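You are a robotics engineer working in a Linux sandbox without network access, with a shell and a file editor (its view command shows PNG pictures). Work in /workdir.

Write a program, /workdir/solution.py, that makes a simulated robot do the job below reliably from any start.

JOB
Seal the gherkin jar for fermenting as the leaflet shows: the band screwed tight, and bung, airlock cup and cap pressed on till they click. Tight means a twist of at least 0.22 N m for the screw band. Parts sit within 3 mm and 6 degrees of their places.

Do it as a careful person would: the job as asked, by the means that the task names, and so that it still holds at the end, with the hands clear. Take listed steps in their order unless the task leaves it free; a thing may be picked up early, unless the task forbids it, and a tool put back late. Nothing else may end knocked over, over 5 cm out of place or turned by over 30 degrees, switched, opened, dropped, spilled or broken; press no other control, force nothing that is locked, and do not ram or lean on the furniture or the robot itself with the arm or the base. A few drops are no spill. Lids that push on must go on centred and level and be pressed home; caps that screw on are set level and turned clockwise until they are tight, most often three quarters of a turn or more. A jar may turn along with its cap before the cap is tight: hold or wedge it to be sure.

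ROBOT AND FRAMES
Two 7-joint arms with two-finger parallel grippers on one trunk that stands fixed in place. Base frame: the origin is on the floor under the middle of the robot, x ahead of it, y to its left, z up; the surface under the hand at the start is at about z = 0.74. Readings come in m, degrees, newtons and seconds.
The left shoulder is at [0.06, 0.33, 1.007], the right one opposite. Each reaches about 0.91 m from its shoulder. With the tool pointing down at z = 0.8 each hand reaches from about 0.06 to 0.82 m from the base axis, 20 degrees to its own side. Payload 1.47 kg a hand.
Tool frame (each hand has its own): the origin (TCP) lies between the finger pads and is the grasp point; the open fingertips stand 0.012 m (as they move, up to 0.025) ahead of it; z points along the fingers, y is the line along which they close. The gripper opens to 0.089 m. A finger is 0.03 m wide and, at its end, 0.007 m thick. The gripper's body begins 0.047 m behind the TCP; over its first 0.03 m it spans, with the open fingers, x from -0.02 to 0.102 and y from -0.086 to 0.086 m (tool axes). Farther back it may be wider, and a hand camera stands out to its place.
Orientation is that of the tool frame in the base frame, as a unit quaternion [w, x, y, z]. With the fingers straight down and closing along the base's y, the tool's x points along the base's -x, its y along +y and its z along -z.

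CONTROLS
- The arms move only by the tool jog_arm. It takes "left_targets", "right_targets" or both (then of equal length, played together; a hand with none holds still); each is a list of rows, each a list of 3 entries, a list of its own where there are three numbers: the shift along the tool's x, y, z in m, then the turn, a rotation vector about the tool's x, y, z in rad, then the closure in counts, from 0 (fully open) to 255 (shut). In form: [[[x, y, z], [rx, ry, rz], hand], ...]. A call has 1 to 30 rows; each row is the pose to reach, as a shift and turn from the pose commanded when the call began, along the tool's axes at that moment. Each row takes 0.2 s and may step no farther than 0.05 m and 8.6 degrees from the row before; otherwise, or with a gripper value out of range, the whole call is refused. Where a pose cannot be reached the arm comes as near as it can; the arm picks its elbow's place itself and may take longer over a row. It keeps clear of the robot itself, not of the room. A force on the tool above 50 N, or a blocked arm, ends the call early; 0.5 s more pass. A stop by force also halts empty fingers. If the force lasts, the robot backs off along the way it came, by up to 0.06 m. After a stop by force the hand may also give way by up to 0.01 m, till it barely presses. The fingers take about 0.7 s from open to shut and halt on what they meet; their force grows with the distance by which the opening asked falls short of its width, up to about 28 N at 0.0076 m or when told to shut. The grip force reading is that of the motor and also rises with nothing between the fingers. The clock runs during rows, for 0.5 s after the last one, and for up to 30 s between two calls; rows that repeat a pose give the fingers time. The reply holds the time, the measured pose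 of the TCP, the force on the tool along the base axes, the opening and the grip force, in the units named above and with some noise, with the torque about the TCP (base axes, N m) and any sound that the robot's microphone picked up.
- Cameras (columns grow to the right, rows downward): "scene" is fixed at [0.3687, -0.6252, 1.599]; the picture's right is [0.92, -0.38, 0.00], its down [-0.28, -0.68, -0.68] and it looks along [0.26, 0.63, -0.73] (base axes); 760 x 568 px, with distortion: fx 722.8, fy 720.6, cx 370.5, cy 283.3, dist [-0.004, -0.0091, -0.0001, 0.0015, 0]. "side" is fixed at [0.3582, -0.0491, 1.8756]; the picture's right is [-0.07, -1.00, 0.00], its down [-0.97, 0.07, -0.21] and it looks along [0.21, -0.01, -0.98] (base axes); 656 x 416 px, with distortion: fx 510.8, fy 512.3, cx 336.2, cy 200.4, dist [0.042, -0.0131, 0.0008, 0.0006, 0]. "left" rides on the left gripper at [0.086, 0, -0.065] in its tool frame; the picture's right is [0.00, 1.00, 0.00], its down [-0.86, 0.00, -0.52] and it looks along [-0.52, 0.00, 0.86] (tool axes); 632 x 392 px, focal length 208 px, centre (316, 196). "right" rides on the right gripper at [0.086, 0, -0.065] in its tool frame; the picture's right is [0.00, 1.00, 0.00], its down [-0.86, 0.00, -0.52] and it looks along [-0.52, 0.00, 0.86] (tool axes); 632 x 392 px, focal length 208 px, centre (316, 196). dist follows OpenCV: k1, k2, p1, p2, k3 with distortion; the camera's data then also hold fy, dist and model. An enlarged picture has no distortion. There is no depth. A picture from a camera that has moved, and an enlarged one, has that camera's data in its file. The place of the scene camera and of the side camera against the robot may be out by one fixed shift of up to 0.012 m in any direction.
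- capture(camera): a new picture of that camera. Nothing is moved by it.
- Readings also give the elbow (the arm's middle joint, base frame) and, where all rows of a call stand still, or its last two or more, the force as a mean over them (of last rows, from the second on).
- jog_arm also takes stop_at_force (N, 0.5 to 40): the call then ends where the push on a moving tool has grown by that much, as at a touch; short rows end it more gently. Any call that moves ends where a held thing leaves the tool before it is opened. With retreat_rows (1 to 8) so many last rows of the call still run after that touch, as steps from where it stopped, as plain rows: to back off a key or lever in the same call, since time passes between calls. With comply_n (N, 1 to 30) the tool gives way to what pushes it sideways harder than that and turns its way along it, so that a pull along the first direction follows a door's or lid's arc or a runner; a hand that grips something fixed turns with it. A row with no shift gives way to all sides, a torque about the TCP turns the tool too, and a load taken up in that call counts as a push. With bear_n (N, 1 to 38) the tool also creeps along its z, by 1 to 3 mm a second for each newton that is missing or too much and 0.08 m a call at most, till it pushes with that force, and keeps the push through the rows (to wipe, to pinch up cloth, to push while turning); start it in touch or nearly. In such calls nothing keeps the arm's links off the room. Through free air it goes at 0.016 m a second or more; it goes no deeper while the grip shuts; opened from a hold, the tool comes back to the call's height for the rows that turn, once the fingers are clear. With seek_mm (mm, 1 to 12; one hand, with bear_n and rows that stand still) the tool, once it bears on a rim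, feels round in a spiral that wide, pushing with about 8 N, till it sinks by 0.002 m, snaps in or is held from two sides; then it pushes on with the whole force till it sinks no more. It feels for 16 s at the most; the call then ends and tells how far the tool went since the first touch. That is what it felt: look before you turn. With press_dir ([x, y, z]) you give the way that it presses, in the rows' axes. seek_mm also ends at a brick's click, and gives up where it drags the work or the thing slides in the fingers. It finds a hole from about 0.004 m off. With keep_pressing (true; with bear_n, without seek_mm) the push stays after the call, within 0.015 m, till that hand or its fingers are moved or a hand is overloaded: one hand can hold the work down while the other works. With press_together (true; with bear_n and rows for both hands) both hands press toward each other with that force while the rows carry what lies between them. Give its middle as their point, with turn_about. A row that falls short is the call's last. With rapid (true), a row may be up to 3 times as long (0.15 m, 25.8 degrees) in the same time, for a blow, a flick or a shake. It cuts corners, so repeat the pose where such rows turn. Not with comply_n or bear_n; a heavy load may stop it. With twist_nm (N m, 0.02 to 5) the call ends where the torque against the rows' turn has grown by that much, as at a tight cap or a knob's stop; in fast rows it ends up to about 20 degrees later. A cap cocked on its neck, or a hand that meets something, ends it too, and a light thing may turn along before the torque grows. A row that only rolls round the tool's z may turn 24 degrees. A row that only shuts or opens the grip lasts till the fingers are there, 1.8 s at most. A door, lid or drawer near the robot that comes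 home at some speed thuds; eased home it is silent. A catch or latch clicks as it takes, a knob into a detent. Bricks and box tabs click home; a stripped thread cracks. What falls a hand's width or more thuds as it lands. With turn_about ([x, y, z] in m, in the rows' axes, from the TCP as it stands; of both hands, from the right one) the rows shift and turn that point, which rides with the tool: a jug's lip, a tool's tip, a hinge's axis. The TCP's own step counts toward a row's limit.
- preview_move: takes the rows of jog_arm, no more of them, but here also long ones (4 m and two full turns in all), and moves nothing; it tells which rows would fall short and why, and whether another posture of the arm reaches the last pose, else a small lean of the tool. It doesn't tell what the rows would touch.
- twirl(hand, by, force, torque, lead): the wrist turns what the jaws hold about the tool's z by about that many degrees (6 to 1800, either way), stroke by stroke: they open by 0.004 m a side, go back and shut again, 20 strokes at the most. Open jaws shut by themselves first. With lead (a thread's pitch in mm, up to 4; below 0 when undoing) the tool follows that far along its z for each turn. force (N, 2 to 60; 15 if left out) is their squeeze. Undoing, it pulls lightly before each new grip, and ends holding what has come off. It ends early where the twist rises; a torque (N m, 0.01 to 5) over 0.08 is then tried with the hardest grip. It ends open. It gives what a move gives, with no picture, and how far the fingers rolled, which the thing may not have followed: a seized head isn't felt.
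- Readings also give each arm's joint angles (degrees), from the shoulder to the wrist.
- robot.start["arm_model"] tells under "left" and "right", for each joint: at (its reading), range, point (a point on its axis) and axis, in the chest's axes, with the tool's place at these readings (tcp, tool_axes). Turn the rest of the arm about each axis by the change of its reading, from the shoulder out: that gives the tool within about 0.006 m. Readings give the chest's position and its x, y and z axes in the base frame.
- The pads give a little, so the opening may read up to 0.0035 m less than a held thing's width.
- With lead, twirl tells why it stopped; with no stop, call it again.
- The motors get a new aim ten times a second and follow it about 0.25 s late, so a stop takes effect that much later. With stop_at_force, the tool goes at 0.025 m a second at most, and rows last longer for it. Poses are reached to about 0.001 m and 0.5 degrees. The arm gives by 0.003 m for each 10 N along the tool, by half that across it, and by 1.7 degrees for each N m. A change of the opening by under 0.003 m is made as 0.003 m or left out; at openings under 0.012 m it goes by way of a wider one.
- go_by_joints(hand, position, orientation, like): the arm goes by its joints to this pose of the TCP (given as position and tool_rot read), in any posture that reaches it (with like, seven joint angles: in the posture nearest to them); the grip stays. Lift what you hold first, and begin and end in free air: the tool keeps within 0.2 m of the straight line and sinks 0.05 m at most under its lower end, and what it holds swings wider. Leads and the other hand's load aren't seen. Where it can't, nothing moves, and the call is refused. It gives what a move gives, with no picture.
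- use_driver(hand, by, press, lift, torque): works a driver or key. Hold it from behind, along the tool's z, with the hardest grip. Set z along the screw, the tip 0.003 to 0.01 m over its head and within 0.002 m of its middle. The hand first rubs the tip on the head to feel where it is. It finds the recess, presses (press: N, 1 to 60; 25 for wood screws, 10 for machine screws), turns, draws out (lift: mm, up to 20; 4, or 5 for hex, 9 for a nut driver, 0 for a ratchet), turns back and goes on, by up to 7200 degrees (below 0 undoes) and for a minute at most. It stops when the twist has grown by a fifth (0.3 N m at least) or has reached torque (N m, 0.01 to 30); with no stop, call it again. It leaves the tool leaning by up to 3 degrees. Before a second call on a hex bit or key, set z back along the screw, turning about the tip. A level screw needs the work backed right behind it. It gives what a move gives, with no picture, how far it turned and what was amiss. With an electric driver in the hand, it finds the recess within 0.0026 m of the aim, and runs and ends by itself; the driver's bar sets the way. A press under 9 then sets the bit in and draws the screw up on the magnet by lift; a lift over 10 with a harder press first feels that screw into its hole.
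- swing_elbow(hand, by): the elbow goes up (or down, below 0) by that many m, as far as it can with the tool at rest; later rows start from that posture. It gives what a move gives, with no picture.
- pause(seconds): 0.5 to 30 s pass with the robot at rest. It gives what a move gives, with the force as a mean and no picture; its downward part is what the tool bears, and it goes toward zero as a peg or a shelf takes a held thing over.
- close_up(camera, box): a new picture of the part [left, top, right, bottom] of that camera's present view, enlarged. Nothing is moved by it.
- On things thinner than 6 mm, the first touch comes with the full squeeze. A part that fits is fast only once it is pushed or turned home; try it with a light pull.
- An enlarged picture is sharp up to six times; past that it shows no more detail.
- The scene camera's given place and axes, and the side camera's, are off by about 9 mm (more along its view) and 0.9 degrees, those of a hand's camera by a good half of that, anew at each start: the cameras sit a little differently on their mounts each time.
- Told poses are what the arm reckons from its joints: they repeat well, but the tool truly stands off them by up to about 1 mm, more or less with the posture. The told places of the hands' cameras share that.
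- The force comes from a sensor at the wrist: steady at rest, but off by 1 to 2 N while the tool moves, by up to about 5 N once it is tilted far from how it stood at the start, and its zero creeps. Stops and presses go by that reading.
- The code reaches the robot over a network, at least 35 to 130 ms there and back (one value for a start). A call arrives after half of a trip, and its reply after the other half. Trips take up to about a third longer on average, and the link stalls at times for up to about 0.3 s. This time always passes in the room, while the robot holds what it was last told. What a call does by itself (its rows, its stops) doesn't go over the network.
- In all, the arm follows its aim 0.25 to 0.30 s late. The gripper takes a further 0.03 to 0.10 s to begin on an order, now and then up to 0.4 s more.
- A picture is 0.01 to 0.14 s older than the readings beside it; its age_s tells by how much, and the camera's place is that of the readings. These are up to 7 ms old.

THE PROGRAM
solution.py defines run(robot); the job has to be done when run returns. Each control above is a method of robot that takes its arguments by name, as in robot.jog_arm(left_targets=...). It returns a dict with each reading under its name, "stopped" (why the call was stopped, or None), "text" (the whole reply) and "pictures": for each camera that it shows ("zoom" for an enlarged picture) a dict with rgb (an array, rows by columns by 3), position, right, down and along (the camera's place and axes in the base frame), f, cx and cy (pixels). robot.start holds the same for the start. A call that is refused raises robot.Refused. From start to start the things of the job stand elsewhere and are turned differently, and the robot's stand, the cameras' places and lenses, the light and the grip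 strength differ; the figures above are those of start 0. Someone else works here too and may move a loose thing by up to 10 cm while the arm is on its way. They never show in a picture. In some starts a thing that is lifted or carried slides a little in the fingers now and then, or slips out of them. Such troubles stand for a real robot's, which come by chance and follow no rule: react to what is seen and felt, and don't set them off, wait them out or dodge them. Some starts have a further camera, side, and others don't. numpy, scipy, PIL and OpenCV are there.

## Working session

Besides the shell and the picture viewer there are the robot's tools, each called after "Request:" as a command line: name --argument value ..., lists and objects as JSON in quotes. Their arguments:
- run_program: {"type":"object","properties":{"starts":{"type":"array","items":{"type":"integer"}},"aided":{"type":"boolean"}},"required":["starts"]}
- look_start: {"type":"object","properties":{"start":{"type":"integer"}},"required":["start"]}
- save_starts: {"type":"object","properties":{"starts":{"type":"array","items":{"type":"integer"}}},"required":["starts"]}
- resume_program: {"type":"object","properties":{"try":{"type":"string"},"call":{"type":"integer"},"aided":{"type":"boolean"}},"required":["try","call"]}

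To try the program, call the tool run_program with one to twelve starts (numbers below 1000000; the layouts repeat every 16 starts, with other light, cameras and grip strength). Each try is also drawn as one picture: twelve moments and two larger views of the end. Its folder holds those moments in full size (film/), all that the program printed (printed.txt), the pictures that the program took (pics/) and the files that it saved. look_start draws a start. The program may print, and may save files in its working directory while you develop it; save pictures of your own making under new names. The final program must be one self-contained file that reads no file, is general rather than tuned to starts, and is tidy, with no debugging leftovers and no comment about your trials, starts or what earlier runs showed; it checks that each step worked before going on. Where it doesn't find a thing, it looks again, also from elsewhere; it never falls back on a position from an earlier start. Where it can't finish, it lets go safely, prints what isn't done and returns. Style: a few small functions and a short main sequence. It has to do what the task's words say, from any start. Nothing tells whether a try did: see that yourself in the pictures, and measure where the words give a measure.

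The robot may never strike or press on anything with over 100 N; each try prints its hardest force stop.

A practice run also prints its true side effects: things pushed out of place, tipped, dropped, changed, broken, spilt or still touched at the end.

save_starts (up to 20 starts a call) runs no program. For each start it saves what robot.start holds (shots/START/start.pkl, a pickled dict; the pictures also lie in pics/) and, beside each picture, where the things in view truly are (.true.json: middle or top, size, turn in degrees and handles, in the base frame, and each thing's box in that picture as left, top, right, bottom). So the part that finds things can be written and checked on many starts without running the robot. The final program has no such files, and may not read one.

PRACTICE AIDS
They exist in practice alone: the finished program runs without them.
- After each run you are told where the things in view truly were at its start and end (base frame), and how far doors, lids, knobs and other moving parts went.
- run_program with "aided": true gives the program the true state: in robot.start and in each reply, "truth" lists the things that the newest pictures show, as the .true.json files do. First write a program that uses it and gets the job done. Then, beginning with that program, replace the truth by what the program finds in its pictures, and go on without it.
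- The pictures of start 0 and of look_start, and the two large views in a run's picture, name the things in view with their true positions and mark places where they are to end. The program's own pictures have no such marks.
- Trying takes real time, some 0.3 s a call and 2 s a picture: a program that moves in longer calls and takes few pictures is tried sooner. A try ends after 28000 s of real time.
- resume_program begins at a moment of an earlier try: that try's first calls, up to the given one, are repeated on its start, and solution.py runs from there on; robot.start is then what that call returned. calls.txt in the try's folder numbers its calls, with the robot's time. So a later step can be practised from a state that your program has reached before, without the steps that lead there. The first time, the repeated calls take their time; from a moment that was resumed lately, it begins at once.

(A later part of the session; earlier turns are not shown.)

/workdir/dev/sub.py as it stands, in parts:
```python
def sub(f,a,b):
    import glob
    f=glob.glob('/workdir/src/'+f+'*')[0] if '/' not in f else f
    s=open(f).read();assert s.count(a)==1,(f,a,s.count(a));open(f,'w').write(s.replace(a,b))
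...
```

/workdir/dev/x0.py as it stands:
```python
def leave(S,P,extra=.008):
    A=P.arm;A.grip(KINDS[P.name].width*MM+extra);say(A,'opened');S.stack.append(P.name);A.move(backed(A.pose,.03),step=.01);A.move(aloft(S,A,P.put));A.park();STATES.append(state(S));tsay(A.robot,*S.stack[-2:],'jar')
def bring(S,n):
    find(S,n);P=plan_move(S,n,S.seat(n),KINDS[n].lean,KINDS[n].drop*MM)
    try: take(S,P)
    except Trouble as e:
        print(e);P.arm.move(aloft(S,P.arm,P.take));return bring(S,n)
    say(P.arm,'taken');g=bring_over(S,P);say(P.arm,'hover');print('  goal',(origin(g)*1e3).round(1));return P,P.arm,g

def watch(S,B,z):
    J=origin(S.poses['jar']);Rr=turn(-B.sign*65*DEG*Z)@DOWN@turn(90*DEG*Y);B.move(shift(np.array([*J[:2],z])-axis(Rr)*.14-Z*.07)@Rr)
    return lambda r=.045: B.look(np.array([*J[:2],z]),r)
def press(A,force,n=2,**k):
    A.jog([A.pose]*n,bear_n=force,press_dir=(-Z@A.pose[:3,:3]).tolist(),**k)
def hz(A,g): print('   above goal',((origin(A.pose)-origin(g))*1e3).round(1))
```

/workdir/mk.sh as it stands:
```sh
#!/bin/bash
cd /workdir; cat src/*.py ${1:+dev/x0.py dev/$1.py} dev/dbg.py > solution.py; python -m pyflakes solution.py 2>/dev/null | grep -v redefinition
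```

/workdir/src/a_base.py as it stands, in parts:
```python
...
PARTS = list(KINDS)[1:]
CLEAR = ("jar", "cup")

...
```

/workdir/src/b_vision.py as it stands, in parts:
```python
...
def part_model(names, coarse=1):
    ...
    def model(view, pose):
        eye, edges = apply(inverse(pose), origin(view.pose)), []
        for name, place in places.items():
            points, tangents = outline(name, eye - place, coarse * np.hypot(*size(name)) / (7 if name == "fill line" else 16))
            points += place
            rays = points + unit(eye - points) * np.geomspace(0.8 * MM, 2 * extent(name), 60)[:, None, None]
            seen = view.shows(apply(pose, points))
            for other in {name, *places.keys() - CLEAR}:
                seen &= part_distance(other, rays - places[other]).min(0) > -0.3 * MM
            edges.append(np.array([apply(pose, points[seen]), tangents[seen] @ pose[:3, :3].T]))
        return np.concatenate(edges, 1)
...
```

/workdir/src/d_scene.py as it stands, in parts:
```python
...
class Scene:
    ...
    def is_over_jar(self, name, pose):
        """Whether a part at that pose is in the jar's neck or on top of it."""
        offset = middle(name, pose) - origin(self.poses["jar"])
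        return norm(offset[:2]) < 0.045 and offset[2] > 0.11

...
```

```bash
cd /workdir; cat src/d_scene.py src/e_plan.py
```

```text
# ---------------------------------------------------------------- what is where

PEGS = [(0.035, -0.13, 0.016), (0.035, -0.23, 0.007), (-0.07, -0.13, 0.007)]  # their tops, from the board's middle
BEARINGS = [(-35, 35, -85, 85, -60, 60, 0, -120, 120), (-100, 10, 100, -20, 60, -60)]
SURE, FAIR, LIKELY = 0.62, 0.55, 0.42  # share of a part's edges: ends a search, will do, confirms what is expected

# Mean and spread of log(red / green), log(green / blue) and log(brightness), taking the board as grey.
COLOURS = {
    "jar": [(0, 0.52, -0.94), (0.08, 0.15, 0.3)],
    "weight": [(-0.25, -0.17, -0.33), (0.1, 0.08, 0.3)],
    "seal": [(0.95, 0.2, -0.5), (0.3, 0.18, 0.4)],
    "lid": [(0.05, -0.02, 0.37), (0.06, 0.06, 0.14)],
    "band": [(0.3, 0.68, -0.4), (0.12, 0.16, 0.45)],
    "bung": [(0.06, 0, -1.35), (0.1, 0.1, 0.35)],
    "cup": [(-0.09, -0.13, -0.17), (0.05, 0.05, 0.25)],
    "bell": [(0.38, 1.2, -0.5), (0.15, 0.25, 0.5)],
    "cap": [(0.98, 0.06, -0.37), (0.3, 0.18, 0.4)],
}


class Scene:
    """The arms, and the poses of the things as they were last seen."""

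    def __init__(self, robot):
        self.arms = [Arm(robot, "right"), Arm(robot, "left")]
        self.board = self.leaflet = self.carried = None
        self.poses, self.stack, self.overviews, self.tries = {}, ["jar"], [], Counter()

    def arms_for(self, point):
        return sorted(self.arms, key=lambda arm: norm(point - arm.shoulder))

    def seat(self, name):
        return self.poses["jar"] @ shift(Z * KINDS[name].seat * MM)

    def centre_on(self, point):
        """Take the jar to stand upright on the board under this point."""
        self.poses["jar"] = shift([*point[:2], BOARD])

    def is_over_jar(self, name, pose):
        """Whether a part at that pose is in the jar's neck or on top of it."""
        offset = middle(name, pose) - origin(self.poses["jar"])
        return norm(offset[:2]) < 0.045 and offset[2] > 0.11

    def group(self, name):
        """The part, and those that are looked for together with it."""
        if name == "jar":
            return [part for part in self.stack if part != "weight"]
        return [name, "band"] if name == "lid" and "band" in self.stack else [name]

    def top(self):
        return BOARD + max(KINDS[name].seat * MM + size(name)[1] for name in self.stack)

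    def from_board(self, points):
        """How far points are outside the board's outline."""
        return box_distance(apply(inverse(self.board), points), (-0.13, -0.3, -9), (0.13, 0.3, 9))

    def from_leaflet(self, points):
        return box_distance(apply(inverse(self.leaflet), points), (-0.155, -0.22, -0.3), (0.16, 0.22, 0.003))

    def from_things(self, points, but=None):
        """How far points are from the things that stand on the table and the board."""
        on_board = apply(inverse(self.board), points)
        pegs = [box_distance(on_board - peg, (-0.011, -0.011, -0.02), (0.011, 0.011, 0)) for peg in PEGS]
        parts = [part_distance(name, apply(inverse(self.seat(name)), points)) if name in self.stack
                 else part_distance(name, apply(inverse(pose), points)) - 3 * MM
                 for name, pose in self.poses.items() if name not in (self.stack if but == "jar" else [but])]
        return np.min([*pegs, *parts, self.from_leaflet(points)], 0)

    def from_all(self, points, but=None):
        board = box_distance(apply(inverse(self.board), points), (-0.133, -0.303, -1), (0.133, 0.303, 0))
        return np.min([self.from_things(points, but), board, points[..., 2] - TABLE], 0)

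    def aloft(self, arm, hand, over=0.1):
        """The pose over this one from which the hand can travel over everything."""
        hover = backed(hand)
        return arm.leaned(raised(hover, max(self.top() + over - hover[2, 3], 0)))

    def lift(self, arm):
        if arm.pose[2, 3] < self.top() + 0.06:
            arm.move(arm.leaned(backed(arm.pose)), self.aloft(arm, arm.pose), step=0.02)

    def park(self, arm):
        """Lift a hand clear of things and take it to its rest, which also untwists the arm."""
        if arm.is_twisted() or norm(origin(arm.pose) - origin(arm.rest)) > 0.01:
            with suppress(Trouble):
                self.lift(arm)
            with suppress(Trouble):
                arm.move(arm.rest)
            arm.home()

    def use(self, arm):
        """Make room for this arm, and untwist it."""
        for other in self.arms:
            if other is not arm or arm.is_twisted():
                self.park(other)


def look_around(scene):
    """Take wide views of the table from both hands."""
    scene.overviews = []
    for arm in scene.arms:
        scene.use(arm)
        for x, y in ((0.5, 0.1), (0.68, 0.28), (0.46, 0.32)):
            arm.move(shift([x, y * arm.sign, 1.07]) @ DOWN @ turn(40 * DEG * Y))
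            scene.overviews.append(arm.picture())


def find_sheet(views, length, width, guess):
    """Find a rectangle of known height and slope anywhere on the table."""
    model = sheet_model(length, width)
    poses = [shift(y * Y) @ turn(yaw * Z, origin(guess)) @ guess for y, yaw in product(span(0.5, 0.1), span(15 * DEG, 3 * DEG))]
    starts = scan(model, views, poses, lattice(span(0.16, 0.008), span(0.05, 0.008), [0]), 0.008, 10)
    fits = [refine(model, views, start, UPRIGHT, widths=(6, 4, 3, 2, 1.5, 1, 1)) for start in starts]
    return max(fits, key=lambda fit: fit.score).pose


def colours_at(view, points):
    return cv2.remap(view.rgb, view.project(points).astype(np.float32), None, cv2.INTER_LINEAR)


def likely_places(scene, name):
    """Where the wide views show the colour of a part, the likeliest first."""
    xs, ys = span(0.33, 0.003), span(0.57, 0.003)
    grid = apply(scene.board, lattice(xs, ys, [0.055 if name == "jar" else 0.008])).reshape(len(xs), len(ys), 3)
    board = apply(scene.board, lattice(span(0.12, 0.01), span(0.29, 0.01), [0]))[None]
    mean, spread = COLOURS[name]
    likeness = np.zeros(grid.shape[:2])
    for view in scene.overviews:
        grey = np.median(colours_at(view, board)[view.shows(board)], 0)
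        tint = np.log((colours_at(view, grid) / grey + 0.05) / 1.05) @ [[1, 0, 1 / 3], [-1, 1, 1 / 3], [0, -1, 1 / 3]]
        likeness += np.exp(-norm((tint - mean) / spread) ** 2 / 2) * view.shows(grid)
    likeness = ndimage.gaussian_filter(likeness * (scene.from_leaflet(grid) > 0), 0.8 * size(name)[0] / 0.003)
    peaks = (likeness == ndimage.maximum_filter(likeness, 9)) & (likeness > 0.15 * likeness.max())
    taken = [middle(other, pose) for other, pose in scene.poses.items() if other not in scene.stack]
    places = grid[peaks][np.argsort(-likeness[peaks])]
    return [place for place in places if all(norm((place - point)[:2]) > 0.025 for point in taken)][:4]


def view_pair(scene, name, point, bearings):
    """Two enlarged views of a place from above, from the first bearings that nothing stands in the way of."""
    arm = scene.arms_for(point)[0]
    scene.use(arm)
    facing = arm.facing([*point[:2], max(1.06, point[2] + 0.12)])
    tool = DOWN @ turn(40 * DEG * Y)
    poses = [arm.leaned(facing @ shift(apply(turn(bearing * DEG * Z), -0.15 * X)) @ tool) for bearing in bearings]
    poses.sort(key=lambda pose: not arm.spans(pose) or scene.from_things(
        np.linspace(point, origin(pose @ arm.mount), 40)[4:], name).min() < size(name)[0])
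    views = []
    for pose in poses[:2]:
        arm.move(pose)
        views.append(arm.look(point, extent(name) + 0.02))
    return views


def ways_to_lie(name, point):
    """Poses of a part with its widest place at a point, for all directions of its axis."""
    widest = np.mean([z for r, z in PROFILES[name] if r * MM >= size(name)[0]]) * MM
    poses = []
    for tip in np.arange(0, 21, 5) * DEG if name == "jar" else np.arange(0, 181, 15) * DEG:
        for bearing in np.linspace(0, 2 * np.pi, int(np.sin(tip) * max(24, extent(name) / 1.4 / MM)) + 1, endpoint=False):
            poses.append(shift(point) @ turn(bearing * Z) @ turn(tip * Y) @ shift(-Z * widest))
    return poses


def inspect(scene, name, point, bearings):
    views = view_pair(scene, name, point, bearings)
    shifts = lattice(span(0.018, 0.003), span(0.018, 0.003), span(0.018, 0.003))
    rough = fit_part(scene.group(name), views, ways_to_lie(name, point), shifts, keep=8, blur=1.5 * MM)
    return right_way_round(name, views, fit_near(scene.group(name), views, rough.pose))


def sightings(scene, name, known):
    """Fits of a part where it was last seen, where the wide views hint and on the jar; then again from elsewhere."""
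    for again, bearings in enumerate(BEARINGS):
        if known is not None:
            views = view_pair(scene, name, middle(name, known), bearings)
            yield right_way_round(name, views, fit_near(scene.group(name), views, known))
        if again or known is not None:
            look_around(scene)
        for place in likely_places(scene, name) + ([] if name == "jar" else [middle(name, scene.seat(name))]):
            yield inspect(scene, name, place, bearings)


def evidence(scene, name, fit):
    """A fit's share of edges, given that clear things show fewer and that rims on the jar pass for some."""
    return fit.share + (0.1 if name in CLEAR else -0.1 * scene.is_over_jar(name, fit.pose))


def find(scene, name):
    best, pose = FAIR, None
    for fit in sightings(scene, name, scene.poses.pop(name, None)):
        if evidence(scene, name, fit) > best:
            best, pose = evidence(scene, name, fit), fit.pose
        if best > SURE:
            break
    if pose is None:
        raise Trouble(f"the {name} is nowhere to be seen")
    scene.poses[name] = pose


def survey(scene):
    for arm in scene.arms:
        arm.home()
    for arm in scene.arms:
        arm.calibrate()
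    look_around(scene)
    scene.board = find_sheet(scene.overviews, 0.26, 0.6, shift([0.66, 0, BOARD]))
    scene.leaflet = find_sheet(scene.overviews, 0.297, 0.42, shift([0.9, 0, 0.876]) @ turn(-60 * DEG * Y))
    find(scene, "jar")
    for name in ("cap", "bell", "bung", "cup", "weight", "seal", "band", "lid"):
        with suppress(Trouble):  # It is looked for again when its turn comes.
            find(scene, name)


# ---------------------------------------------------------------- choosing a grasp

SPARE = 0.011  # how much wider than a part the jaws open for it
SPINS = [turn(spin * Z) for spin in np.arange(0, 360, 10) * DEG]

# pitch: degrees between the tool and the part's axis. hand: the tool's pose in the part's frame.
Grasp = namedtuple("Grasp", "cost pitch hand width")


@dataclass
class Plan:
    name: str
    arm: Arm
    pitch: int
    width: float  # of the part, between the pads
    hold: np.ndarray  # the part's pose in the tool frame
    take: np.ndarray  # the tool's pose where it takes the part
    put: np.ndarray  # the tool's pose where it leaves it


def side_grasps(name):
    """Ways to pinch a part across its axis, with a finger's end or with its corner."""
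    radius = size(name)[0]
    for from_below, (width, low, high, aside) in enumerate(np.multiply(GRIPS[name], MM)):
        line, tip = lattice([0], [0], np.arange(low, high, MM / 4)), fingertip(width)
        end = shift(Z * low) @ DOWN if from_below else shift(Z * high)
        depths = [depth * MM for depth in (5, 6.5, 8, 9.5, 12, 14, 17, 20, 24, 30, 40) if (depth - 9) * MM < high - low]
        for pitch in range(0, 91 if from_below else 121, 10):
            reaches = {*(np.interp(pitch, [0, 15, 45, 90], [-15.5, -8, most - 9, most]) * MM for most in (4.5, 9)),
                       min(radius - 2.5 * MM, 15.5 * MM) - 31 * MM * max(np.cos(pitch * DEG), 0)}
            for reach, depth, camera_side in product(reaches, depths, (0, np.pi) if pitch or aside else (0,)):
                corner = end @ shift([reach, aside, -depth]) @ DOWN @ turn(pitch * DEG * Y)
                hand = corner @ shift([15.5 * MM, 0, -tip]) @ turn(camera_side * Z)
                x, _, z = apply(inverse(hand), line).T
                held = (abs(x) < 14.5 * MM) & (z < tip - 1.3 * MM) & (z > tip - 37 * MM)
                if held.sum() >= 14 and part_distance(name, apply(hand, hand_points(width + SPARE)[0])).min() > 0.9 * MM:
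                    cost = 3 * max(16 - held.sum() / 4, 0) + (abs(x[held].mean()) + depth / 10) / MM + bool(camera_side) * pitch
                    yield Grasp(cost, 180 - pitch if from_below else pitch, hand, width)


def end_grasps(name):
    """Ways to pinch a part by its two ends, for one that has rolled against something."""
    height = size(name)[1]
    for reach, aside, camera_side in product((7, 3), (0, -7, 7, -12, 12), (0, np.pi)):
        hand = shift(height / 2 * Z) @ turn(90 * DEG * X) @ shift([aside * MM, 0, reach * MM - fingertip(height)])
        yield Grasp(200 + abs(aside), 90, hand @ turn(camera_side * Z), height)


@lru_cache(None)
def grasps(name):
    return [*side_grasps(name), *(end_grasps(name) if name in PARTS else ())]


def room(scene, arm, name, hands, gap, coarse=1):
    """For each pose of the hand, how far it and the forearm stay from everything but the named part."""
    points, margins = hand_points(gap, coarse)
    points = np.array([np.r_[apply(hand, points), arm.forearm(hand)] for hand in hands])
    return (scene.from_all(points, name) - np.r_[margins, FOREARM_RADII]).min(1)


def strain(arm, hand):
    """How awkward a pose is. A tool that points along the forearm flips the wrist, so it had better point outward."""
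    ahead, aside, _ = axis(hand) @ arm.facing(origin(hand))[:3, :3]
    stretch = max(norm(arm.wrist(hand) - arm.shoulder), 0.55)
    in_line = max(ahead - 0.65, 0) + 0.15 * max(-arm.sign * aside - 0.4, 0)
    return abs(arm.lean_and_twist(hand)[1]) + 4 * angle(axis(hand), -Z) + 10 * stretch + 10 * in_line


def approach(scene, arm, name, pose, grasp, gap, margin):
    """The best way round the part's axis to hold it at that pose, or None."""
    hands = [hand for hand in (pose @ spin @ grasp for spin in SPINS)
             if axis(hand @ CAMERA_MOUNT)[2] < -0.3 and abs(hand[2, 1]) < 0.8 and hand[1, 3] * arm.sign > -0.25
             and abs(arm.lean_and_twist(hand)[1]) < 140 * DEG and arm.spans(backed(hand))]
    if not hands:
        return None
    hands = np.array(hands)[room(scene, arm, name, hands, gap, coarse=5) > margin]
    points = hand_points(gap, 5)[0]
    costs = [strain(arm, hand) - 200 * min(scene.from_things(apply(hand, points), name).min(), 0.02) for hand in hands]
    for hand in hands[np.argsort(costs)]:
        way = [hand, *arm.route([hand, backed(hand), scene.aloft(arm, hand)], step=0.02)]
        if arm.spans(way[-1]) and all(room(scene, arm, name, [step], gap)[0] > margin for step in way):
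            return hand
    return None


def ways_to_hold(scene, name, pose, arms, pitches, spare=SPARE):
    """Plans, the easiest first, to take a part at a pose by a grasp whose pitch is in a range, and near its first end."""
    def effort(choice):
        grasp, arm = choice
        failed = 100 * max(scene.tries[name, arm, grasp.pitch] - 1, 0)
        return grasp.cost + 3 * max(abs(grasp.pitch - tilt(pose)) - 35, 0) + abs(grasp.pitch - pitches[0]) + failed

    usable = [grasp for grasp in grasps(name) if abs(grasp.pitch - tilt(pose)) < (95 if name == "jar" else 65)
              and min(pitches) <= grasp.pitch <= max(pitches)]
    for grasp, arm in sorted(product(usable, arms), key=effort):
        hand = approach(scene, arm, name, pose, grasp.hand, grasp.width + spare, 1.4 * MM)
        if hand is not None:
            yield Plan(name, arm, grasp.pitch, grasp.width, inverse(grasp.hand), hand, hand)


def in_reach(scene, plan):
    arm = plan.arm
    scene.use(arm)
    return arm.can_move(scene.aloft(arm, plan.take), plan.take, arm.leaned(raised(plan.put, HOVER)), plan.put)


def plan_move(scene, name, goals, pitches, drop=0):
    """Find an arm and a grasp that take a part from where it lies to one of the goals, or None."""
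    if not goals:
        return None
    for plan in ways_to_hold(scene, name, scene.poses[name], scene.arms_for(origin(goals[0])), pitches):
        for goal in goals:
            put = approach(scene, plan.arm, name, raised(goal, drop), inverse(plan.hold), plan.width, 0.5 * MM)
            if put is not None and in_reach(scene, replace(plan, put=put)):
                scene.tries[name, plan.arm, plan.pitch] += 1
                return replace(plan, put=raised(put, -drop))
    return None


def plan_fitting(scene, name):
    return plan_move(scene, name, [scene.seat(name)], (0, KINDS[name].lean), KINDS[name].drop * MM)


def shoulder_distances(scene, points):
    """Level distances to the nearer and to the farther shoulder."""
    return np.sort([norm((points - arm.shoulder)[..., :2]) for arm in scene.arms], 0)


def free_spots(scene, name):
    """A few level places with room around them, near to both arms."""
    spots = lattice(0.55 + span(0.1, 0.01), span(0.3, 0.01), [0])
    edge = scene.from_board(spots)
    spots[:, 2] = np.where(edge < 0, BOARD, TABLE)
    free = np.minimum(scene.from_things(spots + 0.01 * Z, name) - 0.015, abs(edge)) - extent(name)
    from_jar = norm((spots - origin(scene.poses["jar"]))[:, :2])
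    costs = np.maximum(shoulder_distances(scene, spots)[1], 0.6) - 2 * np.minimum(free, 0.03) - 2 * np.minimum(from_jar, 0.17)
    chosen = []
    for k in np.argsort(costs):
        if free[k] > 0.003 and all(norm(spots[k] - spot) > 0.07 for spot in chosen):
            chosen.append(spots[k])
    return chosen[:3]


def tipped(pose):
    """Whether a part is rather upright (0), on its side (90) or upside down (180)."""
    return 90 * round(tilt(pose) / 90)


def resting_tips(scene, name):
    """The ways to set a part down, the best first."""
    return [90] if name == "cup" else sorted({0, tipped(scene.poses[name])})


def resting_poses(scene, name, tip):
    """Poses of a part on free spots, tipped away from the robot by that many degrees."""
    radius, height = size(name)
    rest = shift((radius if tip == 90 else height / 2) * Z) @ turn(tip * DEG * Y) @ shift(-height / 2 * Z)
    bearings = (0, 45, -45, 90, -90) if tip == 90 else (0,)
    return [shift(spot) @ turn(bearing * DEG * Z) @ rest for spot, bearing in product(free_spots(scene, name), bearings)]


def plan_staging(scene, name):
    """A plan that takes a part to a free spot, or None."""
    plans = (plan_move(scene, name, resting_poses(scene, name, tip), (tip, tip - 70, tip + 70)) for tip in resting_tips(scene, name))
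    return next(filter(None, plans), None)


def meeting(scene, first, second):
    """The two plans, changed so that the hands meet in front of the robot, or None."""
    giver, taker, back = first.arm, second.arm, shift(-0.07 * Z)
    points, boxes = hand_points(second.width + SPARE)[0], [*hand_boxes(first.width), *hand_boxes(first.width + SPARE)]
    pairings = [pairing for pairing in (second.hold @ spin @ inverse(first.hold) for spin in SPINS)
                if all(box_distance(apply(inverse(pairing), points), *box).min() > 2.5 * MM for box in boxes)]
    for x, lean, bearing, roll in product((0.44, 0.39), (90, 60), (90, 65), (60, 0)) if pairings else ():
        hand = (shift([x, 0, TABLE + 0.125]) @ turn(-taker.sign * bearing * DEG * Z) @ DOWN
                @ turn(lean * DEG * Y) @ turn(-taker.sign * roll * DEG * Z))
        offers = [offer for offer in hand @ pairings if axis(offer)[2] < 0.1 and axis(offer)[0] > -0.2 and offer[0, 0] > -0.1]
        for offer in sorted(offers, key=lambda offer: -offer[:3, 0] @ [1, 0, 0.4]):
            plans = replace(first, put=offer), replace(second, take=hand)
            rooms = [room(scene, arm, first.name, [pose, pose @ back], 0.08, 2) for arm, pose in ((giver, offer), (taker, hand))]
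            if np.min(rooms) > 0.01 and all(in_reach(scene, plan) for plan in plans):
                return plans
    return None


def plan_passing(scene, name):
    """Plans for one hand to take a part from below and for the other to take it over and fit it, or None."""
    kind, pose = KINDS[name], scene.poses[name]
    for giver, taker in permutations(scene.arms_for(origin(pose))):
        fittings = ways_to_hold(scene, name, raised(scene.seat(name), (kind.drop + 1) * MM), [taker], (0, kind.lean), 0)
        seconds = list(islice(fittings, 12))
        for first in islice(ways_to_hold(scene, name, pose, [giver], (180, 90)), 20 * bool(seconds)):
            for second in seconds:
                if plans := meeting(scene, first, second):
                    scene.tries.update((name, plan.arm, plan.pitch) for plan in plans)
                    return plans
    return None
```

```bash
cd /workdir; cat src/f_steps.py src/g_fit.py
```

```text
# ---------------------------------------------------------------- taking and leaving a part

def vantage_points(scene, arm, name, pose):
    """Two poses near the hand's present one that show a part well, and from well apart."""
    hand, point, spots = arm.pose, middle(name, pose), []
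    level = turn(np.arctan2(hand[1, 1], hand[0, 1]) * Z)
    for step in apply(level, lattice(span(0.09, 0.045), span(0.09, 0.045), [0])):
        spot = arm.leaned(shift(step) @ hand)
        if not step.any() or room(scene, arm, None, arm.path(hand, spot, 0.03), round(float(arm.gap), 3), 2).min() > 4 * MM:
            view = arm.view(spot)
            edges = apply(pose, outline(name, apply(inverse(pose), origin(view.pose)), 4 * MM)[0])
            spots.append((spot, min(view.shows(edges).mean(), 0.95) ** 2 * (1 - 1.5 * norm(step)), unit(origin(view.pose) - point)))
    pairs = sorted(combinations(spots, 2), key=lambda two: -two[0][1] * two[1][1] * min(angle(two[0][2], two[1][2]), 30 * DEG))
    return next(([a[0], b[0]] for a, b in pairs[:12] if arm.can_move(a[0], hand, b[0])), [hand])


def sight(scene, arm, name, pose, level=False, loose=False):
    """Measure a part from close by."""
    hand, views = arm.pose, []
    for spot in vantage_points(scene, arm, name, pose):
        arm.move(hand, spot)
        views.append(arm.look(middle(name, pose), extent(name) + 0.01))
    arm.move(hand)
    fit = fit_near(scene.group(name), views, pose, level)
    if loose:
        fit = right_way_round(name, views, fit)
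    if fit.share < LIKELY:
        raise Trouble(f"the {name} isn't where it should be")
    return fit


def close_on(plan):
    if plan.arm.touch(plan.take):
        raise Trouble(f"the fingers met something on their way to the {plan.name}")
    plan.arm.grip(plan.width - KINDS[plan.name].squeeze * MM)


def grasp(scene, plan):
    """Look at the part from close by, and close the fingers on it."""
    name, arm, pose = plan.name, plan.arm, plan.take @ plan.hold
    scene.use(arm)
    arm.grip(plan.width + SPARE)
    arm.move(scene.aloft(arm, plan.take), backed(plan.take))
    seen = scene.poses[name] = sight(scene, arm, name, pose, level=tilt(pose) < 2, loose=True).pose
    tip = swing(axis(pose), axis(seen))
    if norm(tip) > 12 * DEG:
        raise Trouble(f"the {name} lies otherwise than it seemed")
    plan.take = shift(middle(name, seen) - middle(name, pose)) @ turn(tip, middle(name, pose)) @ plan.take
    arm.settle(backed(plan.take, 0.03))
    close_on(plan)


def check_hold(plan):
    """Measure how the part sits in the fingers."""
    name, arm = plan.name, plan.arm
    if not arm.is_holding():
        raise Trouble(f"the {name} isn't in the fingers")
    view = arm.look(middle(name, arm.pose @ plan.hold), extent(name) + 0.012).from_hand()
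    if name == "bung":  # It is squashed, so its size doesn't tell how far from the camera it is.
        across = unit(np.cross(middle(name, plan.hold) - origin(view.pose), Y))
        fit = fit_part([name], [view], [plan.hold], np.outer(span(0.006, MM), across), free=np.r_[across, 0, 0, 0][None])
    else:
        tips = lattice(span(4 * DEG * (name == "bell"), 4 * DEG), span(20 * DEG, 4 * DEG), [0])
        poses = [turn(tip, 0.02 * Z) @ plan.hold for tip in tips]
        free = np.eye(6) if name in ("seal", "bell") else np.eye(6)[[0, 1, 2, 4]]
        fit = fit_part([name], [view], poses, lattice(span(0.008, MM), [0], span(0.008, MM)), free=free)
    if fit.share < LIKELY:
        raise Trouble(f"the {name} has shifted too far in the fingers")
    plan.hold, arm.load = fit.pose, [bounds(name, fit.pose)]


def take(scene, plan):
    grasp(scene, plan)
    scene.carried = plan
    plan.arm.move(backed(plan.arm.pose, 0.035), step=0.01)
    check_hold(plan)


def carry(scene, plan, goal):
    """Take the held part to a pose of the tool, no higher over things than it has to be."""
    arm = plan.arm
    if arm.is_twisted():
        arm.move(scene.aloft(arm, arm.pose, over=0.15))
        arm.home()
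    way, levels = arm.path(arm.pose, goal, 0.02), np.arange(0.78, 1.2, 0.01)
    corners, floors = lattice(*np.linspace(*bounds(plan.name, plan.hold), 4).T), []
    for pose in way:
        hands = [raised(pose, level - pose[2, 3]) for level in levels]
        load = np.array([apply(hand, corners) for hand in hands])
        free = np.minimum(room(scene, arm, plan.name, hands, plan.width, 3), scene.from_all(load, plan.name).min(1))
        floors.append(levels[free < 0.02].max(initial=0.78) + 0.01)
    heights = ndimage.maximum_filter1d([arm.pose[2, 3], *floors], 3)
    arm.move(*(arm.leaned(raised(pose, height - pose[2, 3])) for pose, height in zip([arm.pose, *way], heights)), goal)


def aim(plan, goal):
    """The tool's pose nearest to the planned one that has the held part at the goal."""
    hand = turn(swing(axis(plan.put @ plan.hold), axis(goal))) @ plan.put
    return shift(origin(goal) - origin(hand @ plan.hold)) @ hand


def let_go(scene, plan):
    name, arm, hand = plan.name, plan.arm, plan.arm.pose
    if name == "bell":  # Barely open jaws guide it as it slides down.
        arm.grip(plan.width + 0.8 * MM)
    arm.grip(plan.width + (2.5 if name == "weight" else 8) * MM)
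    scene.poses[name], scene.carried, arm.load = hand @ plan.hold, None, ()
    arm.move(backed(hand), step=0.01)


def set_down(scene, plan, goal, doubt=0):
    """Carry the held part to a pose on the table and leave it there. It may hang higher or lower by `doubt`."""
    arm = plan.arm
    carry(scene, plan, raised(aim(plan, goal), 0.03 + doubt))
    with suppress(Trouble):
        check_hold(plan)
    hand = aim(plan, goal)
    arm.move(raised(hand, 0.025 + doubt))
    arm.touch(raised(hand, -0.004 - doubt), step=MM)
    let_go(scene, plan)
    arm.move(scene.aloft(arm, hand))


def pass_over(scene, first, second):
    """Take a part with one hand and give it to the other."""
    giver, taker, back = first.arm, second.arm, shift(-0.07 * Z)
    take(scene, first)
    carry(scene, first, first.put)
    check_hold(first)
    giver.settle(aim(first, second.take @ second.hold))
    taker.grip(second.width + SPARE)
    taker.move(raised(second.take @ back, 0.15), second.take @ back)
    try:
        taker.settle(second.take @ shift(-0.03 * Z))
        close_on(second)
    except Trouble:
        taker.move(second.take @ back)
        raise
    giver.grip(first.width + SPARE)
    scene.carried, giver.load = second, ()
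    giver.move(giver.pose @ back, raised(giver.pose @ back, 0.15), step=0.02)
    scene.park(giver)
    check_hold(second)


# ---------------------------------------------------------------- bringing things within reach

def jar_stands(scene):
    return tilt(scene.poses["jar"]) < 6 and scene.from_board(origin(scene.poses["jar"])) < -0.02


def jar_is_handy(scene):
    near, far = shoulder_distances(scene, origin(scene.poses["jar"]))
    return jar_stands(scene) and near < 0.647 and far < 0.85


def jar_spots(scene, hemmed):
    """Places on the board that are handy for the jar, best first, and how far it has to be lifted on the way."""
    start = origin(scene.poses["jar"]) * [1, 1, 0] + BOARD * Z
    spots = apply(scene.board, lattice(span(0.075, 0.005), span(0.24, 0.005), [0]))
    near, far = shoulder_distances(scene, spots)
    free = scene.from_things(np.linspace(start, spots, 25) + 0.008 * Z, "jar") - size("jar")[0]
    blocked = free.min(0) < np.minimum(free[0] - MM, 0.005)
    crowding = 0
    for name in scene.poses.keys() - scene.stack:
        point = middle(name, scene.poses[name])
        wanted = 0.3 if name == hemmed else np.interp(shoulder_distances(scene, point)[0], [0.55, 0.75], [0.1, 0.17])
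        crowding += np.maximum(wanted - norm(spots - point), 0)
    costs = 0.3 * norm(spots - start) + np.maximum(far - 0.65, 0) + 2 * crowding + 0.15 * blocked
    good = (near < 0.635) & (far < 0.83) & (free[-1] > 0.008)
    return [(spots[k], 0.055 if blocked[k] else 0.004) for k in np.argsort(costs) if good[k]]


def move_jar(scene, hemmed=None):
    """Stand the jar within reach of both hands, out of the way of the loose parts and far from one that it hems in."""
    jar, sag = scene.poses["jar"], 0.006
    sunk = BOARD - jar[2, 3] + size("jar")[0] * norm(axis(jar)[:2])
    laden = any(scene.is_over_jar(name, scene.poses[name]) for name in scene.poses.keys() - scene.stack)
    for spot, lift in jar_spots(scene, hemmed)[:60:10]:
        if laden or jar_is_handy(scene) and norm(spot - origin(jar)) < 0.015:
            break
        if plan := plan_move(scene, "jar", [shift(spot)], (80, 90) if "cup" in scene.stack else (0, 60)):
            grasp(scene, plan)
            plan.arm.move(raised(plan.take, lift + sunk + sag), raised(plan.put, lift + sag), step=0.005)
            plan.arm.move(plan.put, step=0.002)
            let_go(scene, plan)
            scene.poses["jar"] = sight(scene, plan.arm, "jar", shift(spot)).pose
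            plan.arm.move(scene.aloft(plan.arm, plan.put))
            break
    if not jar_stands(scene):
        raise Trouble("the jar doesn't stand upright on the board")
    scene.centre_on(mouth("jar", scene.poses["jar"]))


def stage(scene, name):
    """Move a part to a spot where it is easier to take; tells whether that could be done."""
    if plan := plan_staging(scene, name):
        goal = plan.put @ plan.hold
        take(scene, plan)
        set_down(scene, plan, goal)
    return plan is not None


# ---------------------------------------------------------------- fitting a part

GOES_ON = {"weight": "jar", "seal": "jar", "lid": "seal", "band": "lid", "bung": "lid", "cup": "bung", "bell": "cup", "cap": "cup"}
PRESSES = {  # the opening of the jaws that press a part, and the forces
    "seal": (0.036, [35]), "lid": (0.012, [20]), "bung": (0.008, [19, 38]), "cup": (0.018, [38]), "cap": (0.014, [38]),
}
CLICKING, LOOSE = ("bung", "cup", "cap"), ("weight", "seal", "bell")
TIGHT = 0.33


def over_stack(scene, plan, height):
    """The tool's pose that has the part over its seat, and that high over all that is on the jar."""
    seat = scene.seat(plan.name)
    return raised(aim(plan, seat), scene.top() - seat[2, 3] + height)


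def measure_stack(scene, plan):
    """Measure the jar's place by what a part goes on, with the hand as it is when it brings that part."""
    arm, base = plan.arm, GOES_ON[plan.name]
    arm.move(arm.leaned(over_stack(scene, plan, 0.04)))
    scene.centre_on(mouth(base, sight(scene, arm, base, scene.seat(base), level=base != "cup").pose))


def look_ahead(scene, plan):
    """Measure the jar with the empty hand, so that the part needn't be held up meanwhile."""
    arm = plan.arm
    scene.use(arm)
    arm.move(scene.aloft(arm, plan.put))
    arm.grip(plan.width + SPARE)
    measure_stack(scene, plan)
    arm.move(scene.aloft(arm, plan.put))


def fetch(scene, name):
    """Get a part into a hand so that it can be fitted; if need be, by way of the other hand or a better spot."""
    staged = False
    for _ in range(4):
        if plan := plan_fitting(scene, name):
            look_ahead(scene, plan)
            take(scene, plan)
            return plan
        if tipped(scene.poses[name]) and name != "cup" and (plans := plan_passing(scene, name)):
            look_ahead(scene, plans[1])
            pass_over(scene, *plans)
            return plans[1]
        staged = not staged and stage(scene, name)
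        if not staged:
            move_jar(scene, hemmed=name)
        find(scene, name)
    raise Trouble(f"no hand can take the {name} as it lies")


def lower_in(scene, plan):
    """Lower the held part into its place; tells whether it went in."""
    name, arm, kind = plan.name, plan.arm, KINDS[plan.name]
    check_hold(plan)
    home = aim(plan, scene.seat(name))
    arm.settle(over_stack(scene, plan, 0.006))
    met = arm.touch(raised(home, -3 * MM), force=2, step=MM)
    for options in ({"rows": 8}, {"rows": 2, "seek_mm": 3}):
        if name not in LOOSE and arm.pose[2, 3] - home[2, 3] > (kind.proud - 1) * MM:
            arm.press(10, **options)
    return met and arm.pose[2, 3] - home[2, 3] < max(kind.proud, kind.drop + 3) * MM


def put_on(scene, plan):
    """Carry the held part over the jar, and leave it in its place."""
    name, arm = plan.name, plan.arm
    carry(scene, plan, over_stack(scene, plan, 0.02))
    for _ in range(3):
        if lower_in(scene, plan):
            if name not in LOOSE:
                scene.centre_on(origin(arm.pose @ plan.hold))
            return let_go(scene, plan)
        arm.move(raised(arm.pose, 0.03))
        measure_stack(scene, plan)
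    raise Trouble(f"the {name} doesn't go into its place")


def is_on(scene, name):
    """Whether the part was last seen in its place, if perhaps not yet pressed or screwed home."""
    off = inverse(scene.seat(name)) @ scene.poses[name]
    return norm(off[:2, 3]) < 0.005 and abs(off[2, 3]) < KINDS[name].proud * MM and tilt(off) < 10


def hand_over_jar(scene, height, gap):
    """Bring the nearer hand upright over the jar; gives it and its pose with the fingertips at that height."""
    point = origin(scene.poses["jar"]) + (height + fingertip(gap)) * Z
    arm = scene.arms_for(point)[0]
    hand = arm.facing(point) @ DOWN
    scene.use(arm)
    scene.lift(arm)
    arm.move(scene.aloft(arm, hand))
    arm.grip(gap)
    arm.settle(raised(hand, max(scene.top() - BOARD - height, 0) + 0.018))
    return arm, hand


def centre_seal(scene):
    """The seal is as wide as the neck, so closing the jaws on both, from two sides, centres it."""
    arm, hand = hand_over_jar(scene, 0.142, 0.066)
    for twist in (45, -45):
        arm.touch(hand @ turn(twist * DEG * Z))
        arm.grip(0.051)
        arm.grip(0.066)
    scene.centre_on(origin(arm.pose))


def press_home(scene, name):
    """Press a part down with the fingertips, till it clicks if it is one that does."""
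    def is_home():
        return name not in CLICKING or any(arm.clicks for arm in scene.arms)

    gap, forces = PRESSES[name]
    arm, hand = hand_over_jar(scene, KINDS[name].seat * MM + size(name)[1], gap)
    if not arm.touch(raised(hand, -0.005), step=2 * MM):
        raise Trouble(f"the {name} isn't under the fingertips")
    for force in forces:
        arm.press(force)
    if not is_home():
        arm.press(forces[-1], rows=30)
    arm.jog([raised(arm.pose, 0.02)] * 4)
    arm.move(arm.leaned(backed(hand)))
    if not is_home():
        raise Trouble(f"the {name} didn't click")


def hold_jar(arm, hand):
    """Grip the jar's shoulder from the side."""
    arm.grip(0.09)
    arm.move(*way_out(hand)[:0:-1])
    if arm.touch(way_out(hand)[0], force=4):
        raise Trouble("the fingers met something on their way to the jar")
    arm.touch(hand, force=6)
    arm.grip(0.075)


def way_out(hand):
    return [raised(hand @ shift(-back * Z), up) for back, up in ((0, 0.008), (0.09, 0.008), (0.12, 0.1))]


def turn_band(arm, start):
    """Turn the band, stroke by stroke, till it is tight. The first stroke also pushes it onto the thread."""
    for stroke in range(12):
        arm.grip(0.05)
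        push = MM * Z * (stroke == 0)
        arm.jog([arm.pose @ turn(5 * k * DEG * Z) @ shift(min(k, 4) * push) for k in range(1, 21)], twist_nm=0.15)
        stiff = arm.stopped
        arm.grip(0.071)
        arm.move(shift(origin(arm.pose) - origin(start)) @ start)
        if stiff and tighten(arm):
            return
    raise Trouble("the band doesn't get tight")


def tighten(arm):
    """Turn on by single degrees; tells whether the twist came up to what is wanted."""
    slack, twist = arm.torque[2], 0
    arm.grip(0)
    for _ in range(15):
        arm.jog([arm.pose @ turn(DEG * Z)])
        twist = arm.torque[2] - slack
        if twist > TIGHT:
            break
    arm.grip(0.071)
    return twist > TIGHT


def screw_band(scene):
    """One hand holds the jar while the other turns the band."""
    arm, hand = hand_over_jar(scene, 0.145, 0.071)
    holder, = set(scene.arms) - {arm}
    frame = holder.facing(origin(hand)) @ turn(holder.sign * 45 * DEG * Z)
    start = frame @ turn(50 * DEG * Z) @ DOWN
    hold = raised(frame, BOARD + 0.126 - frame[2, 3]) @ DOWN @ turn(90 * DEG * Y) @ shift(-0.003 * Z)
    arm.settle(raised(start, 0.03))
    if arm.touch(start):
        raise Trouble("the fingers met something on their way to the band")
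    try:
        hold_jar(holder, hold)
        turn_band(arm, start)
    finally:
        holder.grip(0.09)
        holder.move(*way_out(holder.pose))
        scene.park(holder)
    arm.move(backed(start), backed(hand))


def check_seat(scene, name, home=True):
    """Look from close by whether a part sits level and at its height; or, before it is home, nearly so."""
    seat = scene.seat(name)
    proud, lean = (3.5 * MM, 6) if home else (KINDS[name].proud * MM, 10)
    arm = scene.arms_for(origin(seat))[0]
    scene.use(arm)
    scene.lift(arm)
    arm.move(arm.leaned(arm.facing([*seat[:2, 3], scene.top() + 0.07]) @ DOWN))
    fit = sight(scene, arm, name, raised(seat, 0 if home else proud / 2))
    scene.poses[name] = fit.pose
    if evidence(scene, name, fit) < FAIR or abs(fit.pose[2, 3] - seat[2, 3]) > proud or tilt(fit.pose) > lean:
        raise Trouble(f"the {name} isn't seated")
    if home and name not in ("weight", "bell"):
        scene.centre_on(middle(name, fit.pose))


def fit_on(scene, name):
    if name == PARTS[0] or not jar_is_handy(scene):
        move_jar(scene)
    scene.centre_on(mouth("jar", scene.poses["jar"]))
    if not is_on(scene, name):
        for arm in scene.arms:
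            arm.clicks = 0
        put_on(scene, fetch(scene, name))
    scene.stack.append(name)
    if name not in LOOSE:
        check_seat(scene, name, home=False)
    if name == "seal":
        centre_seal(scene)
    if name == "band":
        screw_band(scene)
    if name in PRESSES:
        press_home(scene, name)
    check_seat(scene, name)
    for arm in scene.arms:
        scene.park(arm)


# ---------------------------------------------------------------- the job

def put_away(scene, plan):
    """Set a held part down at the nearest place that the arm manages: a free spot, or where it was taken."""
    name, arm, taken = plan.name, plan.arm, scene.poses[plan.name]
    goals = [goal for tip in resting_tips(scene, name) for goal in resting_poses(scene, name, tip)]
    goals += [] if scene.is_over_jar(name, taken) else [taken]
    for goal in sorted(goals, key=lambda goal: norm((middle(name, goal) - origin(arm.pose))[:2]).round(2)):
        put = approach(scene, arm, name, goal, inverse(plan.hold), plan.width + SPARE, 0)
        if put is not None and arm.is_holding():
            try:
                set_down(scene, replace(plan, put=put), goal, doubt=extent(name))
            except Trouble:
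                scene.park(arm)


def empty_hand(arm):
    """Lower whatever a hand holds till it rests on something, and loosen the fingers."""
    with suppress(Trouble):
        if arm.is_holding():
            arm.touch(raised(arm.pose, TABLE - arm.pose[2, 3]))
    with suppress(Trouble):
        arm.grip(arm.gap + 0.004)
    arm.load = ()


def clear_hands(scene):
    """Draw both hands back; one that still holds a part goes last, and puts it away."""
    carrier = scene.carried and scene.carried.arm
    for arm in sorted(scene.arms, key=lambda arm: arm is carrier):
        arm.update()
        if arm is carrier and arm.is_holding():
            put_away(scene, scene.carried)
        empty_hand(arm)
        scene.park(arm)
    scene.carried = None


def keep_trying(scene, name):
    for attempt in range(8):
        try:
            if attempt or name not in scene.poses:
                find(scene, "jar")
                find(scene, name)
            return fit_on(scene, name)
        except Trouble as trouble:
            print(f"{name}: {trouble}")
            clear_hands(scene)
            scene.stack = [part for part in scene.stack if part != name]
    raise Trouble(f"the {name} could not be fitted")


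def run(robot):
    scene = Scene(robot)
    try:
        survey(scene)
        for name in PARTS:
            keep_trying(scene, name)
        print("The jar is sealed.")
    except Trouble as trouble:
        print(f"Stopped: {trouble}. Not fitted: {', '.join(name for name in PARTS if name not in scene.stack)}.")
    finally:
        clear_hands(scene)
```

```bash
cd /workdir/dev; cat sub.py; cat > /tmp/ed.py <<'EOF'
from sub import *
sub('d','''    return fit.share + (0.1 if name in CLEAR else -0.1 * scene.is_over_jar(name, fit.pose))''',
'''    return fit.share + (CLEAR[name] if name in CLEAR else -0.1 * scene.is_over_jar(name, fit.pose))''')
sub('a','''CLEAR = ("jar", "cup")''','''CLEAR = {"jar": 0.15, "cup": 0.1}  # the share of their edges that doesn't show''')
sub('b','''{name, *places.keys() - CLEAR}''','''{name, *places.keys() - CLEAR.keys()}''')
sub('f','''good = (near < 0.635)''','''good = (near < 0.641)''')
EOF
PYTHONPATH=. python /tmp/ed.py; cd ..; ./mk.sh; cd dev; cat b2.py; time python b2.py 2>&1 | tail -40
```

```text
def sub(f,a,b):
    import glob
    f=glob.glob('/workdir/src/'+f+'*')[0] if '/' not in f else f
    s=open(f).read();assert s.count(a)==1,(f,a,s.count(a));open(f,'w').write(s.replace(a,b))
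def cut(f,a,b,new):
    import glob
    f=glob.glob('/workdir/src/'+f+'*')[0] if '/' not in f else f
    s=open(f).read();i=s.index(a);j=s.index(b,i+1) if b else len(s);open(f,'w').write(s[:i]+new+s[j:])
from lib import *
from multiprocessing import Pool
def d(p): return f"{p.arm.side[0]}{180-angle(axis(p.hold),Z)/DEG:.0f}w{p.width*1e3:.0f}:"+'>'.join('%.0f/%.0f'%(norm(p.arm.lean_and_twist(h)[0])/DEG,p.arm.lean_and_twist(h)[1]/DEG) for h in(p.take,p.put))
def mj(S,h=None):
    j=S.poses['jar']
    for spot,lift in jar_spots(S,h)[:60:10]:
        if jar_is_handy(S) and norm(spot-origin(j))<.015: S.centre_on(origin(j));return 'stay'
        p=plan_move(S,'jar',[shift(spot)],(80,90) if 'cup' in S.stack else (0,60))
        if p: S.centre_on(spot);return f'jar {d(p)} {norm(spot-origin(j))*100:.0f}cm {lift}'
    return 'jarFAIL'
def sim(S,n):
    s=n+' ';st=False
    for _ in range(5):
        if p:=plan_fitting(S,n): return s+d(p)
        if tipped(S.poses[n]) and n!='cup' and (p:=plan_passing(S,n)): return s+'PASS '+' '.join(map(d,p))
        st=not st and (p:=plan_staging(S,n))
        if st: s+=d(p)+' + ';S.poses[n]=p.put@p.hold
        else: s+=mj(S,n)+' + '
    return s+'FAIL'
def job(r):
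    S=scene_of(r,0);t=time.time()
    if len(S.poses)<9: return ''
    o=[mj(S)]
    for n in PARTS:
        s=sim(S,n);S.stack.append(n)
        if '+' in s or 'PASS' in s or n in('cup','bell'): o.append(s)
    return f"{r[-2:]} {time.time()-t:.0f}s "+'; '.join(o)
if __name__=='__main__':
  for s in Pool(2).imap(job,sys.argv[1:] or [f'027_{s}' for s in range(48,61) if s!=57]+['025_41','025_42','016_13','016_14']): print(s)
48 6s jar l0w57:1/-3>0/-3 7cm 0.004; cup l80w34:22/-44>80/49; bell r10w22:11/-5>10/4
49 4s jar r0w57:0/-1>0/3 9cm 0.004; cup r70w34:22/-56>70/-48; bell r0w22:0/-33>0/3
50 5s jar l0w57:0/-4>0/-2 15cm 0.004; cup r80w34:22/123>80/-56; bell r10w22:10/-1>10/-5
51 4s jar l40w57:26/3>40/-4 19cm 0.004; cup r80w34:9/53>80/-48; bell r0w22:0/-0>0/3
52 4s jar l0w57:0/-4>0/1 8cm 0.004; cup l100w34:14/20>100/53; bell r0w22:0/40>0/-5
53 3s jar r0w57:1/-4>0/4 4cm 0.004; cup l60w34:30/-112>60/47; bell r0w22:0/-1>0/4
54 5s jar l0w57:2/-4>0/-1 8cm 0.004; cup r70w34:22/-95>70/-46; bell r10w22:10/-4>10/-5
55 4s jar l0w57:0/-5>0/-5 4cm 0.004; weight r0w14:1/2>0/1 + l0w14:0/-12>0/-5; lid PASS r160w52:17/-2>77/-91 l0w24:90/11>0/-5; cup r60w34:30/111>60/-47; bell PASS r180w22:0/2>90/-16 l0w22:90/11>0/-5
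56 4s jar l10w57:10/5>10/1 22cm 0.004; cup l100w34:22/15>100/52; bell PASS r180w22:0/-4>90/-16 l0w22:90/11>0/1
58 6s jar r0w57:0/-1>0/3 18cm 0.055; weight l0w14:1/-2>0/-2 + r0w14:0/-2>0/3; cup l120w34:33/31>30/38 + r70w34:22/-42>70/-48; bell r10w22:7/1>10/3
59 4s jar l0w57:0/-2>0/3 10cm 0.004; cup r70w34:22/-103>70/-51; bell PASS r120w22:31/-93>41/-119 l0w22:90/11>0/3
60 8s jar r0w57:0/3>0/-4 8cm 0.004; cup r60w34:30/-99>60/-45; bell r90w22:11/98>0/-43 + PASS l110w22:20/36>41/-36 r20w22:90/-11>20/-4
41 6s jar r10w57:10/3>10/0 7cm 0.004; lid l60w24:35/3>60/47 + r0w24:0/-4>0/0; band l40w60:16/1>40/3 + r0w60:0/5>0/0; bung PASS r180w14:0/-5>90/-16 l0w23:90/11>0/2; cup l70w34:22/-112>70/53; bell r0w22:0/-2>0/0
42 7s jar r0w57:0/-1>0/4 17cm 0.055; weight l0w14:0/-2>0/-2 + r0w14:0/-2>0/4; cup l120w34:35/32>30/38 + r70w34:22/-42>70/-47; bell r10w22:10/-1>10/4
13 9s jar l0w57:0/-4>0/1 7cm 0.004; cup l40w34:49/35>40/-87; bell r20w22:20/-1>20/0
14 4s jar r0w57:0/1>0/2 5cm 0.004; cup r90w34:10/95>90/-49; bell r0w22:0/-3>0/2
real	0m43.415s
user	1m24.721s
sys	0m0.097s
```

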